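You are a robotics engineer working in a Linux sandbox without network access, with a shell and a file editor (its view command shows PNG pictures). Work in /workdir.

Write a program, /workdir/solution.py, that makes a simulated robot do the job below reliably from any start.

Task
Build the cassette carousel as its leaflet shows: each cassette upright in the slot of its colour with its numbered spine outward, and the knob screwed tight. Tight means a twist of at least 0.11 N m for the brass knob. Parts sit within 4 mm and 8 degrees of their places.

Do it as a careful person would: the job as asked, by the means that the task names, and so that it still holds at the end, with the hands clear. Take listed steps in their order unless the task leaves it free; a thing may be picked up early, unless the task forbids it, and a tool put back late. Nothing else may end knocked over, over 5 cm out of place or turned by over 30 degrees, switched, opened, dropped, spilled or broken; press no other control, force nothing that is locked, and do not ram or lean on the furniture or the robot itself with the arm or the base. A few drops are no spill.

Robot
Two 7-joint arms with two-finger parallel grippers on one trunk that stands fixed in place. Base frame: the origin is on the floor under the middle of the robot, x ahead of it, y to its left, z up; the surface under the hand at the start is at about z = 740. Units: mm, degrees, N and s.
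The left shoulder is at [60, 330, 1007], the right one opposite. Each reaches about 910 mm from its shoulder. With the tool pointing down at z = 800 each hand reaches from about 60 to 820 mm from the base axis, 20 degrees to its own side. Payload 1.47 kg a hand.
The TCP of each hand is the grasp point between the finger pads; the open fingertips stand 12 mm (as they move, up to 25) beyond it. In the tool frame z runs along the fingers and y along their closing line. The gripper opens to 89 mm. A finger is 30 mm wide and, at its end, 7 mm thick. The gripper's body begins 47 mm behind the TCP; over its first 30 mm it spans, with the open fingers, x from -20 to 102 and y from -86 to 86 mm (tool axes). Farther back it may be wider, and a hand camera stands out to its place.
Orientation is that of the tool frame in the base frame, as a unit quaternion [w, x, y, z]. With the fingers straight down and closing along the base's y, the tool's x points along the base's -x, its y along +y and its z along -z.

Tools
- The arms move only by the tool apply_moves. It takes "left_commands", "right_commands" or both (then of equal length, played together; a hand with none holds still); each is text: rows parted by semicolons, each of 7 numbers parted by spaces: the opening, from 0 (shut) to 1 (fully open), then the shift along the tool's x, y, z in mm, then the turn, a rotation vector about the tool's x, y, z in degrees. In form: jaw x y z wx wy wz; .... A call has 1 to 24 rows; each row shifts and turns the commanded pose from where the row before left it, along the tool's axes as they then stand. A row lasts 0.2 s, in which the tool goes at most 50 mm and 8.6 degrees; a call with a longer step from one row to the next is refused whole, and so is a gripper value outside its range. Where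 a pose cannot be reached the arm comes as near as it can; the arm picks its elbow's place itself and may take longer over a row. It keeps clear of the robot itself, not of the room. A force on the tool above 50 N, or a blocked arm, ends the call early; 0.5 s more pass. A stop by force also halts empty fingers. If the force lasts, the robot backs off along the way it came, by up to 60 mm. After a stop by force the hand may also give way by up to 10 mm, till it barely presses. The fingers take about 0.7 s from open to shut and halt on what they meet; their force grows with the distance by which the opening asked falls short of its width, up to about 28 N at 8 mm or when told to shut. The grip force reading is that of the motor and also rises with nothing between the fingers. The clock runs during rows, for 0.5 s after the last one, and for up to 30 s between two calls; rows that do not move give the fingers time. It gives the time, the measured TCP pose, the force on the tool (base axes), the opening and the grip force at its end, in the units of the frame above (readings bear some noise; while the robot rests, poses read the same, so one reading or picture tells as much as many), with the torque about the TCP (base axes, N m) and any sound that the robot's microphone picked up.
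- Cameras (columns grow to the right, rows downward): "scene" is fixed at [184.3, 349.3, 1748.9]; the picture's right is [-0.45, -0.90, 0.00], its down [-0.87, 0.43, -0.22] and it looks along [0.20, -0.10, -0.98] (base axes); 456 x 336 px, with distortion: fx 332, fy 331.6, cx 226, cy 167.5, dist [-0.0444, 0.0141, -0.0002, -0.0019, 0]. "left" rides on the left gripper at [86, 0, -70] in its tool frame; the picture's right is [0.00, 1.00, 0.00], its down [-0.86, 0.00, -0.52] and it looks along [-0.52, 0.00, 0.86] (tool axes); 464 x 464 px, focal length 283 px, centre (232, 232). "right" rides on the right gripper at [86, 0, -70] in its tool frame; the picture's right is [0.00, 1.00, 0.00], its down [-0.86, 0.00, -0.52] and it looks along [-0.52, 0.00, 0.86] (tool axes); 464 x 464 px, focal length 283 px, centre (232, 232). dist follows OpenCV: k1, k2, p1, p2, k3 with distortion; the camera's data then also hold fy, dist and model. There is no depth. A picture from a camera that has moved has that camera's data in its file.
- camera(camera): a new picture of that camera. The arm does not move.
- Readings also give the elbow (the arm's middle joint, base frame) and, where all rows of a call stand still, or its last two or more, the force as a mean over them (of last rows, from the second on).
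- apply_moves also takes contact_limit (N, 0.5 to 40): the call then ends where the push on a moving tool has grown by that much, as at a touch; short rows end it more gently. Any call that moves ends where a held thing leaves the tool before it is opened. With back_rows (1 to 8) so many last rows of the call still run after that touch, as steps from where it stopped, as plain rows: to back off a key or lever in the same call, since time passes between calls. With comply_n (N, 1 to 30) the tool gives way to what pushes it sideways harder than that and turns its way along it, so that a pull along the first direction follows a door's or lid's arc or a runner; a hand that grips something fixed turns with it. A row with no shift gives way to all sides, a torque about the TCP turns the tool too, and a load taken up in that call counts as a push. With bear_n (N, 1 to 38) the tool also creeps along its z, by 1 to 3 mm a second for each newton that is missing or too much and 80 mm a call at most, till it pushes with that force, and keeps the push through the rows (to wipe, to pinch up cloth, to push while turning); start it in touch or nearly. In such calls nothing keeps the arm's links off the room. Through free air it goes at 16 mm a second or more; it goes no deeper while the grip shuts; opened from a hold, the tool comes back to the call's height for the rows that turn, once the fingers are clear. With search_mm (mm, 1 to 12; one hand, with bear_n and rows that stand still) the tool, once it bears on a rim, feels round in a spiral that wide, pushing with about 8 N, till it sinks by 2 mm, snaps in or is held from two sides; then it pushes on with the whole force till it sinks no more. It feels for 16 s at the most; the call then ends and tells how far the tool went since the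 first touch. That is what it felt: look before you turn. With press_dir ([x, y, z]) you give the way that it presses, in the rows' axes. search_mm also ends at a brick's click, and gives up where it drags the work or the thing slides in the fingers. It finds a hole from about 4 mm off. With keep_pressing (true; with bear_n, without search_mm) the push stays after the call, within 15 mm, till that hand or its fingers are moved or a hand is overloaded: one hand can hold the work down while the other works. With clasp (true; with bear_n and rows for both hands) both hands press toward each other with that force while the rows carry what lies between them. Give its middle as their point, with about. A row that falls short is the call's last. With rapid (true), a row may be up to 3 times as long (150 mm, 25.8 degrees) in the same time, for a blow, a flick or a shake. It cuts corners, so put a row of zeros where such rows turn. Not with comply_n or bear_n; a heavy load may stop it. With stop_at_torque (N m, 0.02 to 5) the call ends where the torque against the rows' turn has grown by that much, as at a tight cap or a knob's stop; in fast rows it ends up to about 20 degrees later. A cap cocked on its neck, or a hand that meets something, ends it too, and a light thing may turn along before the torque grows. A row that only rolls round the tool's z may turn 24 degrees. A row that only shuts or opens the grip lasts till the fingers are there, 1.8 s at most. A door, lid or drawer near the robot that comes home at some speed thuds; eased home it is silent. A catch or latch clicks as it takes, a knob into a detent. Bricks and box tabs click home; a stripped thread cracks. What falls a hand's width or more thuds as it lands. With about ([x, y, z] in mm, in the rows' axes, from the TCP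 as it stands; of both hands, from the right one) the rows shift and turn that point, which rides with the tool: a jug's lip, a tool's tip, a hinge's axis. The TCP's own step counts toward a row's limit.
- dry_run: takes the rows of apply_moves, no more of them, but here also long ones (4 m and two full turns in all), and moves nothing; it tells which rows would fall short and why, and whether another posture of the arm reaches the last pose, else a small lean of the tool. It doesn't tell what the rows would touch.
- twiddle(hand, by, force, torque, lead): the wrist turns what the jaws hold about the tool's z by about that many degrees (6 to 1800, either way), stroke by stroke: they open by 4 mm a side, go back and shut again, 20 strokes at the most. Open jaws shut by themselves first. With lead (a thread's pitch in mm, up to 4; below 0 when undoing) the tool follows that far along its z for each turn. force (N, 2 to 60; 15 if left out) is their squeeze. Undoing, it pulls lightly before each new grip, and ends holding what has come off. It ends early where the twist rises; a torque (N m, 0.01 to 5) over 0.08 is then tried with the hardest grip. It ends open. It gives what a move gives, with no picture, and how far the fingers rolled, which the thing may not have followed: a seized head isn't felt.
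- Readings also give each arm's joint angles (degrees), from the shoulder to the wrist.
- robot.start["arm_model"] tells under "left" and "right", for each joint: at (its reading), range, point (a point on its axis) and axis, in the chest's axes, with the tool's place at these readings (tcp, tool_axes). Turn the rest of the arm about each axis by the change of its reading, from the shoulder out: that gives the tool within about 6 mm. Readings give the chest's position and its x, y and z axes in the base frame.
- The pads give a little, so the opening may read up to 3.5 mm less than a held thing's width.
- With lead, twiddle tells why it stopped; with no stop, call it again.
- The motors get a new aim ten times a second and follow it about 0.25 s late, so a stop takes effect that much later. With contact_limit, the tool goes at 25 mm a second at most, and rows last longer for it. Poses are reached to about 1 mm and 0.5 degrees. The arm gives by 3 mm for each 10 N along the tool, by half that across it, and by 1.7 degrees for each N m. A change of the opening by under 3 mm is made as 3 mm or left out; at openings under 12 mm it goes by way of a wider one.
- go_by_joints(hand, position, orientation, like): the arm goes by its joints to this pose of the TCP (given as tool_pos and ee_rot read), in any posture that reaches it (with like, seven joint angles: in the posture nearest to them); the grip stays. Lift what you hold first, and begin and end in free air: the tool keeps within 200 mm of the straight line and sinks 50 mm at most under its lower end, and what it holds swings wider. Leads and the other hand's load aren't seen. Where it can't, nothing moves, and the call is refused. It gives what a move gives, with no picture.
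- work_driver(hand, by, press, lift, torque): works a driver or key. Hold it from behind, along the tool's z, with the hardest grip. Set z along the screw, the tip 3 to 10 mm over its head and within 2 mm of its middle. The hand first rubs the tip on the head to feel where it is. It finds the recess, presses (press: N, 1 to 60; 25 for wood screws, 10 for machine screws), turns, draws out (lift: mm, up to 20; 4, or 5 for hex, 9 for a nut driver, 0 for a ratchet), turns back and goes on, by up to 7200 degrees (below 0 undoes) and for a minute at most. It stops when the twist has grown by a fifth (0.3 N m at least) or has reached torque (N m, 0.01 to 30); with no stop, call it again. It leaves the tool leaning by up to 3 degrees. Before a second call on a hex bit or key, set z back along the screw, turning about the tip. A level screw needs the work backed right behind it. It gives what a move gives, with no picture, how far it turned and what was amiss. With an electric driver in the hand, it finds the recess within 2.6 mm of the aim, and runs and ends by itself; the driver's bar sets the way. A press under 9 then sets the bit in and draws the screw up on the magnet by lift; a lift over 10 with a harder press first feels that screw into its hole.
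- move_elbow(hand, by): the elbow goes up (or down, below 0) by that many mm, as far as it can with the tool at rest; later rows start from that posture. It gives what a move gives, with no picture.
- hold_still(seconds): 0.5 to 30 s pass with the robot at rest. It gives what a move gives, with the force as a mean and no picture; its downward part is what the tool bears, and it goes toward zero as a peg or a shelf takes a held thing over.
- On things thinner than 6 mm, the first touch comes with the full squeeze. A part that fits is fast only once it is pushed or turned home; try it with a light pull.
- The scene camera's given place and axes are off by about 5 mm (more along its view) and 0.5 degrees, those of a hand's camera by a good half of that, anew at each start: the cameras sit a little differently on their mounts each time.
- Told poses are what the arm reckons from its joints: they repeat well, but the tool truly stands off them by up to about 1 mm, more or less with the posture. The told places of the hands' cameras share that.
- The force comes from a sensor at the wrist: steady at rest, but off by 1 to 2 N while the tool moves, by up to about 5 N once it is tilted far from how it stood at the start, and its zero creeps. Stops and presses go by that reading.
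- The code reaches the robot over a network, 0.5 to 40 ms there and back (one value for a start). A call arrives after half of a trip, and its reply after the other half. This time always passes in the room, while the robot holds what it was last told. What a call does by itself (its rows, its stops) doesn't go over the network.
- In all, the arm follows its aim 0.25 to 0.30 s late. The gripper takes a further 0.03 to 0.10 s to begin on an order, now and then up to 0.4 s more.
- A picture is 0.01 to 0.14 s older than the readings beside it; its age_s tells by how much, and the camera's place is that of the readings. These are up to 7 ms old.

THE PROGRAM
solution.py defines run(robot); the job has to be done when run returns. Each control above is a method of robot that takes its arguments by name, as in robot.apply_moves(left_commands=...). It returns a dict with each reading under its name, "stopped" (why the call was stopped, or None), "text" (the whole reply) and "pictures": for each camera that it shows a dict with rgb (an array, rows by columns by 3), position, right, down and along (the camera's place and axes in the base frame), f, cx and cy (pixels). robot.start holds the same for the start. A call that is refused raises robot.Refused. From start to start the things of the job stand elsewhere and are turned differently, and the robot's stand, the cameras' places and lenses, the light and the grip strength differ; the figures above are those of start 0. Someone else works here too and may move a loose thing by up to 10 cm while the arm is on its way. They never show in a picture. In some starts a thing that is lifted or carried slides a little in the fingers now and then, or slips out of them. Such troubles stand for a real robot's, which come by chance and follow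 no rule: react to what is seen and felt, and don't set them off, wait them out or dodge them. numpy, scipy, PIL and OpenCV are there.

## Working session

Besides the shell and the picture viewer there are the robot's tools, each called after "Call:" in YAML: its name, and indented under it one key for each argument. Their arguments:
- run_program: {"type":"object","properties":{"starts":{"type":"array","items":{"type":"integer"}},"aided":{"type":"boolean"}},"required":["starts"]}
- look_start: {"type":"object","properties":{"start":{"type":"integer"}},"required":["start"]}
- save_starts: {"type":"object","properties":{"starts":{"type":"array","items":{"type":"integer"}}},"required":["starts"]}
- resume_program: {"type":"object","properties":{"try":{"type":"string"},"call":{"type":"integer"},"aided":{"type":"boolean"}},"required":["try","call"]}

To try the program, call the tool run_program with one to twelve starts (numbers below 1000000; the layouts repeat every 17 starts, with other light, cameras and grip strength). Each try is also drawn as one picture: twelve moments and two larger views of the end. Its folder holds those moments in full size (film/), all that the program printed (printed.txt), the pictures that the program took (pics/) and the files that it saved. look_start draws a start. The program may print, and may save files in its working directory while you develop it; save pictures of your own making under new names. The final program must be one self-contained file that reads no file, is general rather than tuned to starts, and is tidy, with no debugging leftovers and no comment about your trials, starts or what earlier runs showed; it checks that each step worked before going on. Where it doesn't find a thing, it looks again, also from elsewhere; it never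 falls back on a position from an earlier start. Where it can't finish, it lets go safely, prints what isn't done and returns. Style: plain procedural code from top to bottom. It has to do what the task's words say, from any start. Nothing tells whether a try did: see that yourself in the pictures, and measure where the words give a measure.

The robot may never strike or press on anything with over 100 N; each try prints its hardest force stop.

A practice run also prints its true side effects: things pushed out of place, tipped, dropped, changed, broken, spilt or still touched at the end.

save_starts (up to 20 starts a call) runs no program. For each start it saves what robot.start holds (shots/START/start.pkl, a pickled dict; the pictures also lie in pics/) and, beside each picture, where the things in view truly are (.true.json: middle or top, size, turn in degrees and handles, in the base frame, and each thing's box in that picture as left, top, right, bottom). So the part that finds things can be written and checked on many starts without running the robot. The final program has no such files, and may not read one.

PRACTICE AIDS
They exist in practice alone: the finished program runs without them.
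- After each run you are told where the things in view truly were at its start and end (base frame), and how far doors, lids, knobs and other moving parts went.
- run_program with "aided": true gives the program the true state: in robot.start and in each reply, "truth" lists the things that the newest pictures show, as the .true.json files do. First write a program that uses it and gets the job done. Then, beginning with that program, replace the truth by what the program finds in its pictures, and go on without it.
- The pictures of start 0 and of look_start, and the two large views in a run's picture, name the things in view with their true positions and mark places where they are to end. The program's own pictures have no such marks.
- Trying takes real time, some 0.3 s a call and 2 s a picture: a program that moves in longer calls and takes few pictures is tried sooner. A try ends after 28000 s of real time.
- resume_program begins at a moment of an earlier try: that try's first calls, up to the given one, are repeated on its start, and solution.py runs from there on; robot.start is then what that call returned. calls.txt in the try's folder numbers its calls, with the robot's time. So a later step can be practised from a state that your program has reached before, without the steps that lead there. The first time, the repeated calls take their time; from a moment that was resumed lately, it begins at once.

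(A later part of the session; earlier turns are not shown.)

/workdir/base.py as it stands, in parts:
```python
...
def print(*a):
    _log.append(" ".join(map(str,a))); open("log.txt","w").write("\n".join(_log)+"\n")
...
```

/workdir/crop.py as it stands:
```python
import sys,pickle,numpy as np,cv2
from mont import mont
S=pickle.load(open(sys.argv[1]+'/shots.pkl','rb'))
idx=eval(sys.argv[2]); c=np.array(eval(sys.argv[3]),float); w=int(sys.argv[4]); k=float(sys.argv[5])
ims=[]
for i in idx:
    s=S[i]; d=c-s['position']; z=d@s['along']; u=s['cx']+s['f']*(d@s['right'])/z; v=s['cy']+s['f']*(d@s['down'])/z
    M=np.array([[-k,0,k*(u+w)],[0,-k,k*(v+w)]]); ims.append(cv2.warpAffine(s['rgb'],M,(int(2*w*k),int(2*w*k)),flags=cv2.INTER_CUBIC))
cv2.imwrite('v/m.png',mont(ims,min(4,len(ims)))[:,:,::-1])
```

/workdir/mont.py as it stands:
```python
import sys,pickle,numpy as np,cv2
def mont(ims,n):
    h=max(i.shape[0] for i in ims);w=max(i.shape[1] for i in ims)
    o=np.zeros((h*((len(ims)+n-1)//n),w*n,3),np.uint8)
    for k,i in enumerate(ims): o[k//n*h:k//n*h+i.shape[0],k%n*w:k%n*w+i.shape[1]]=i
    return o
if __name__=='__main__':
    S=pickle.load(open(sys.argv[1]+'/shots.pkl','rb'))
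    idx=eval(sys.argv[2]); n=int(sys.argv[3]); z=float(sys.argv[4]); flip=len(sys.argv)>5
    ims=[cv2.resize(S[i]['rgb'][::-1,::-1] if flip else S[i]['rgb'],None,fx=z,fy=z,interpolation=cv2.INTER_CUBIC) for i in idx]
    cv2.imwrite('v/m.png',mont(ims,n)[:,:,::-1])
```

```bash
cd /workdir; cut -c1-420 runs/019_start24/log.txt; python3 mont.py runs/018_start24 "[1,3,6,7,8,12,15,18,20]" 3 1 f
```

```text
tw [484.7, 109.3, 957.4] [0.3, 0.2, -0.1] [-0.02, 0.04, 0.01] 46.1 -63.7 287.0  ['fingers rolled: 1080.0', 'strokes: 7']Traceback (most recent call last):
  File "/workdir/mont.py", line 10, in <module>
    ims=[cv2.resize(S[i]['rgb'][::-1,::-1] if flip else S[i]['rgb'],None,fx=z,fy=z,interpolation=cv2.INTER_CUBIC) for i in idx]
                    ~^^^
IndexError: list index out of range
```

View /workdir/v/m.png

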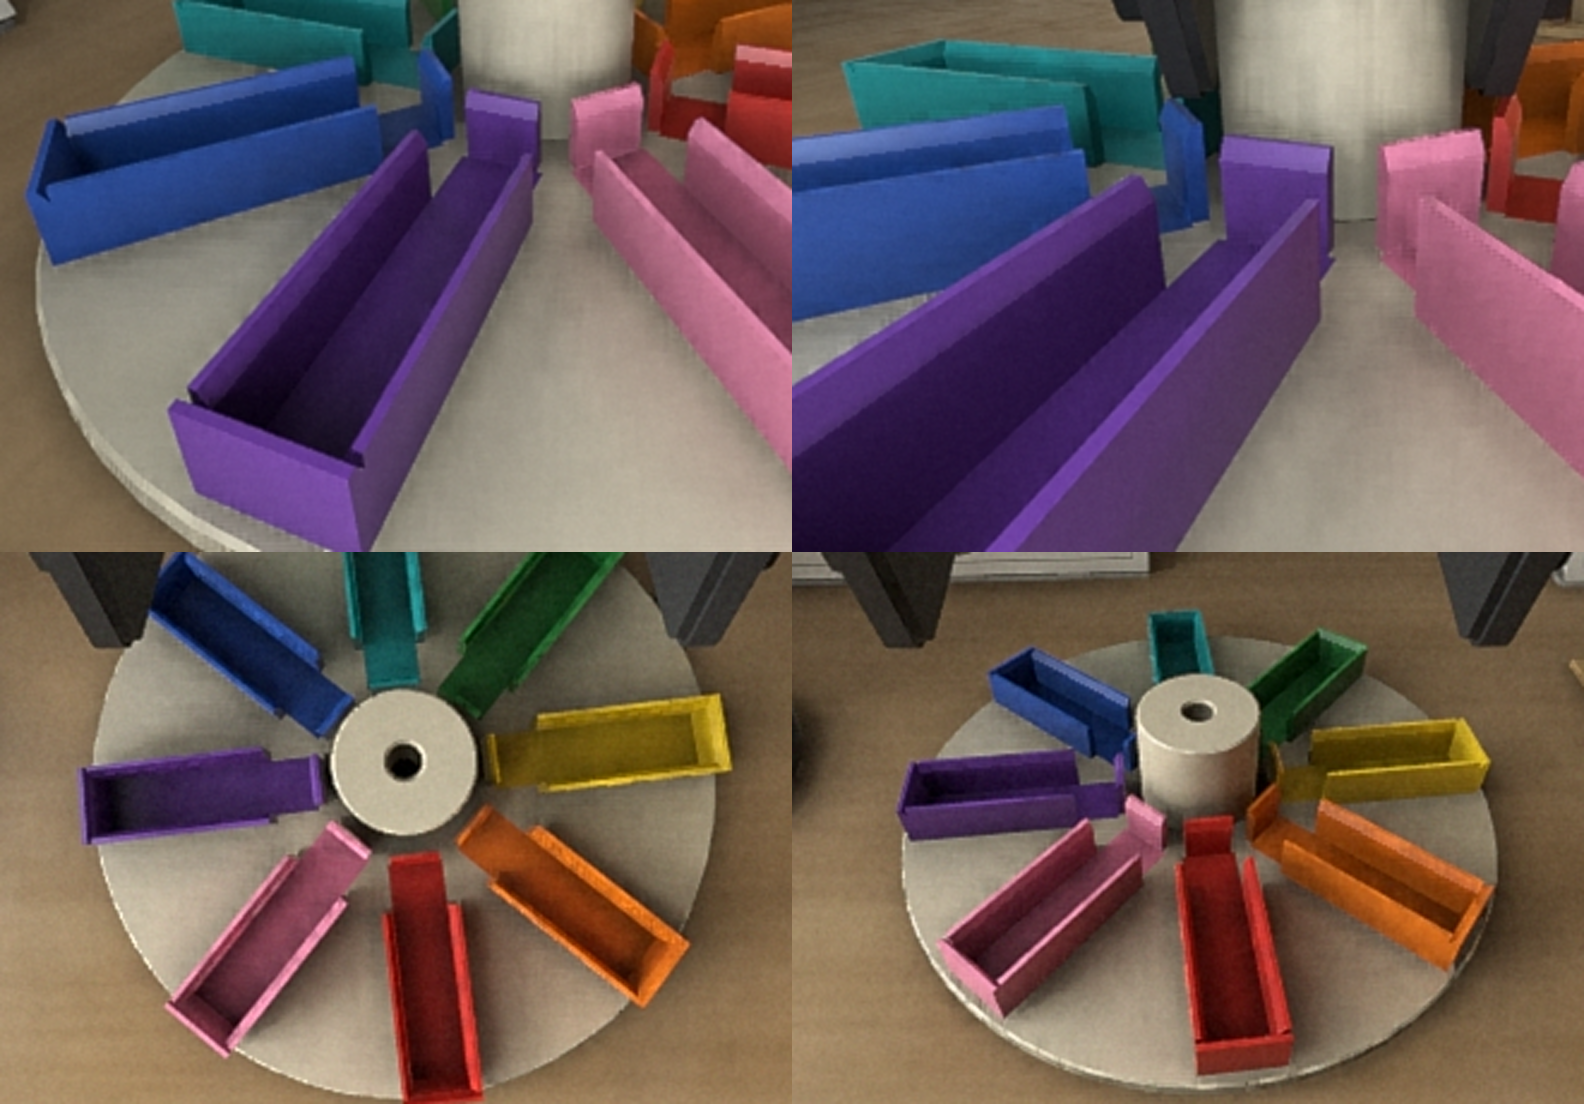

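```bash
cd /workdir; ls runs/019_start24/film; python3 -c "
import pickle;print([(i,s['tag']) for i,s in enumerate(pickle.load(open('runs/018_start24/shots.pkl','rb')))])"; python3 mont.py runs/018_start24 "[3,5,6,7,10,11,15,17,19]" 3 .9 f
```

```text
00_120s.png
01_127s.png
02_142s.png
03_150s.png
04_158s.png
05_167s.png
06_186s.png
07_197s.png
08_208s.png
09_220s.png
10_287s.png
11_287s.png
[(0, 'column'), (1, 'held column'), (2, 'column'), (3, 'over column'), (4, 'green'), (5, 'held green'), (6, 'over green'), (7, 'after'), (8, 'yellow'), (9, 'held yellow'), (10, 'over yellow'), (11, 'after'), (12, 'crown'), (13, 'held crown'), (14, 'crown'), (15, 'over crown'), (16, 'knob'), (17, 'held knob'), (18, 'knob'), (19, 'over knob')]
```

View /workdir/runs/019_start24/film.png

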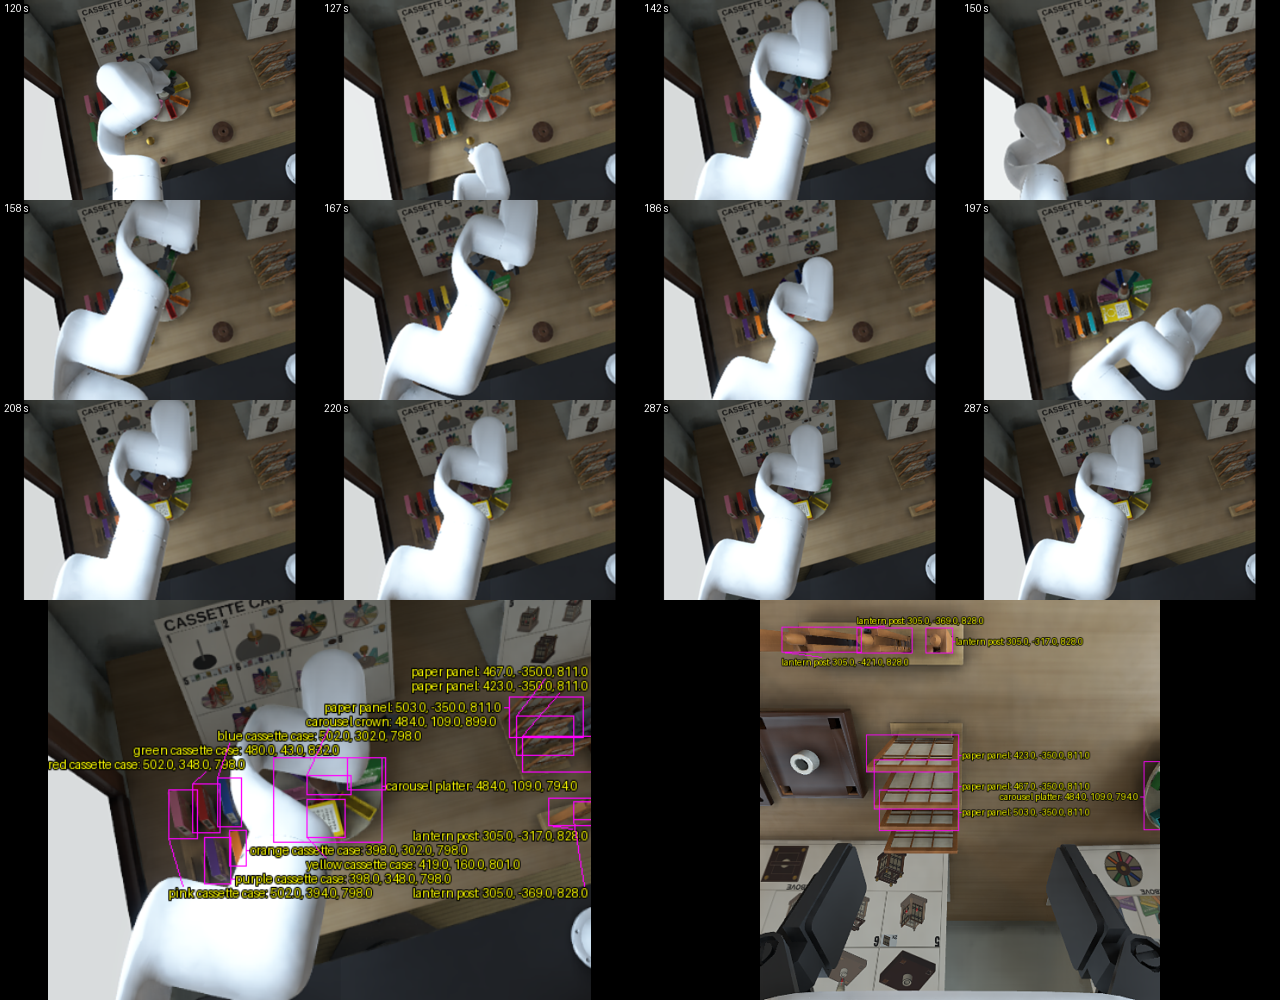

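View /workdir/v/m.png

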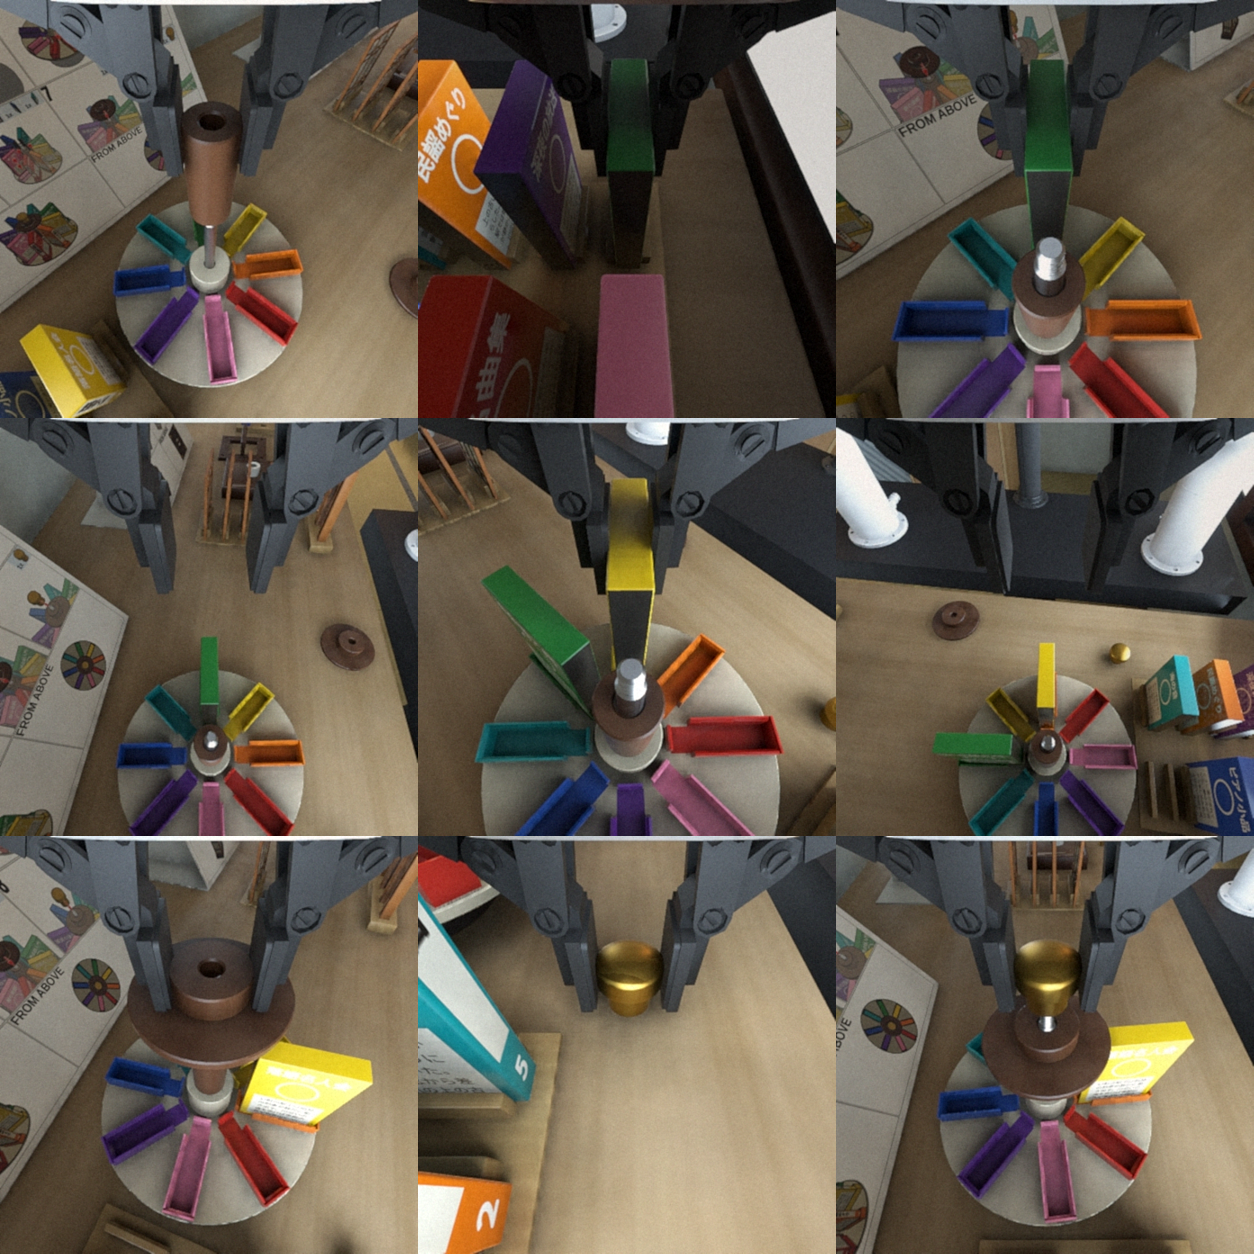

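```bash
cd /workdir; grep -n -A14 "^turned \[422" runs/018_start24/log.txt | cut -c1-170; python3 crop.py runs/018_start24 "[11,12,15,19]" "[430,130,800]" 110 1.6
```

```text
57:turned [422.1, 100.8, 899.2] [0.5, 0.0, -0.7] [0.02, 0.07, 0.01] 16.8  []
58-   TRUE yellow cassette case [421.0, 101.0, 848.0] -83.0 0 [793.0, 902.0]
59-   TRUE carousel platter [484.0, 110.0, 794.0] -129.0 1 [769.0, 819.0]
60-   TRUE carousel foot [484.0, 110.0, 831.0] -112.0 0 [740.0, 922.0]
61-left grip 0.4 36.0 0.0 [0.5, -0.1, 0.0] None
62-left go [ 422.   100.8 1059.2] err [-0.7 -0.5  0.7] 0.0 F [0.5, 0.4, -0.3] gap 36.0 J [6, -10, 24, 112, 4, 77, 35] 
63-   TRUE yellow cassette case [417.0, 102.0, 831.0] -84.0 1 [777.0, 886.0]
64-   TRUE carousel platter [484.0, 110.0, 794.0] -129.0 1 [770.0, 819.0]
65-left go [ 282  -78 1010] err [-0.3  0.6 -1.2] 0.45 F [0.5, 0.0, -0.1] gap 62.1 J [7, -4, 52, 112, 3, 69, 168] 
66-left go [282 -78 830] err [-0.6  0.5  0. ] 0.28 F [0.3, 0.1, -0.2] gap 62.1 J [43, 11, 18, 128, -5, 41, 175] 
67-left go [282. -78. 820.] err [0.1 0.1 0. ] 0.37 F [0.4, 0.2, 0.2] gap 62.1 J [43, 12, 18, 129, -6, 39, 176] 
68-left go [282. -78. 770.] err [ 0.3 -0.1  0.3] 0.34 F [0.4, 0.2, 0.0] gap 62.1 J [51, 18, 10, 129, -5, 31, 175] 
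69-left grip 0 38.4 27.6 [0.3, 0.1, 0.1] None
70-left go [282. -78. 977.] err [-0.3 -0.3 -0.9] 0.31 F [0.4, 0.1, -0.4] gap 38.4 J [49, -1, 11, 116, 0, 64, 171] 
71-crown [281.7, -78.3, 976.1] [0.4, 0.1, -0.4] [-0.01, 0.05, 0.0] 38.4  []
```

View /workdir/v/m.png

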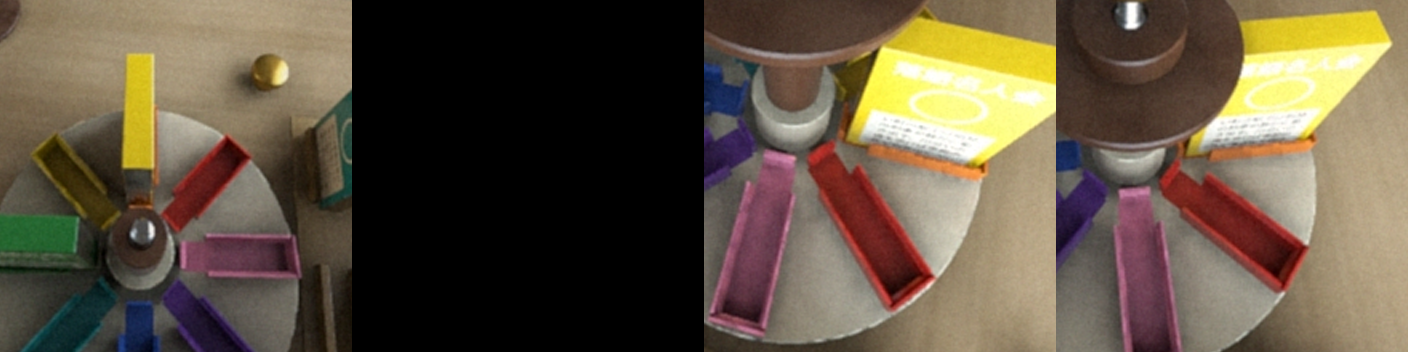

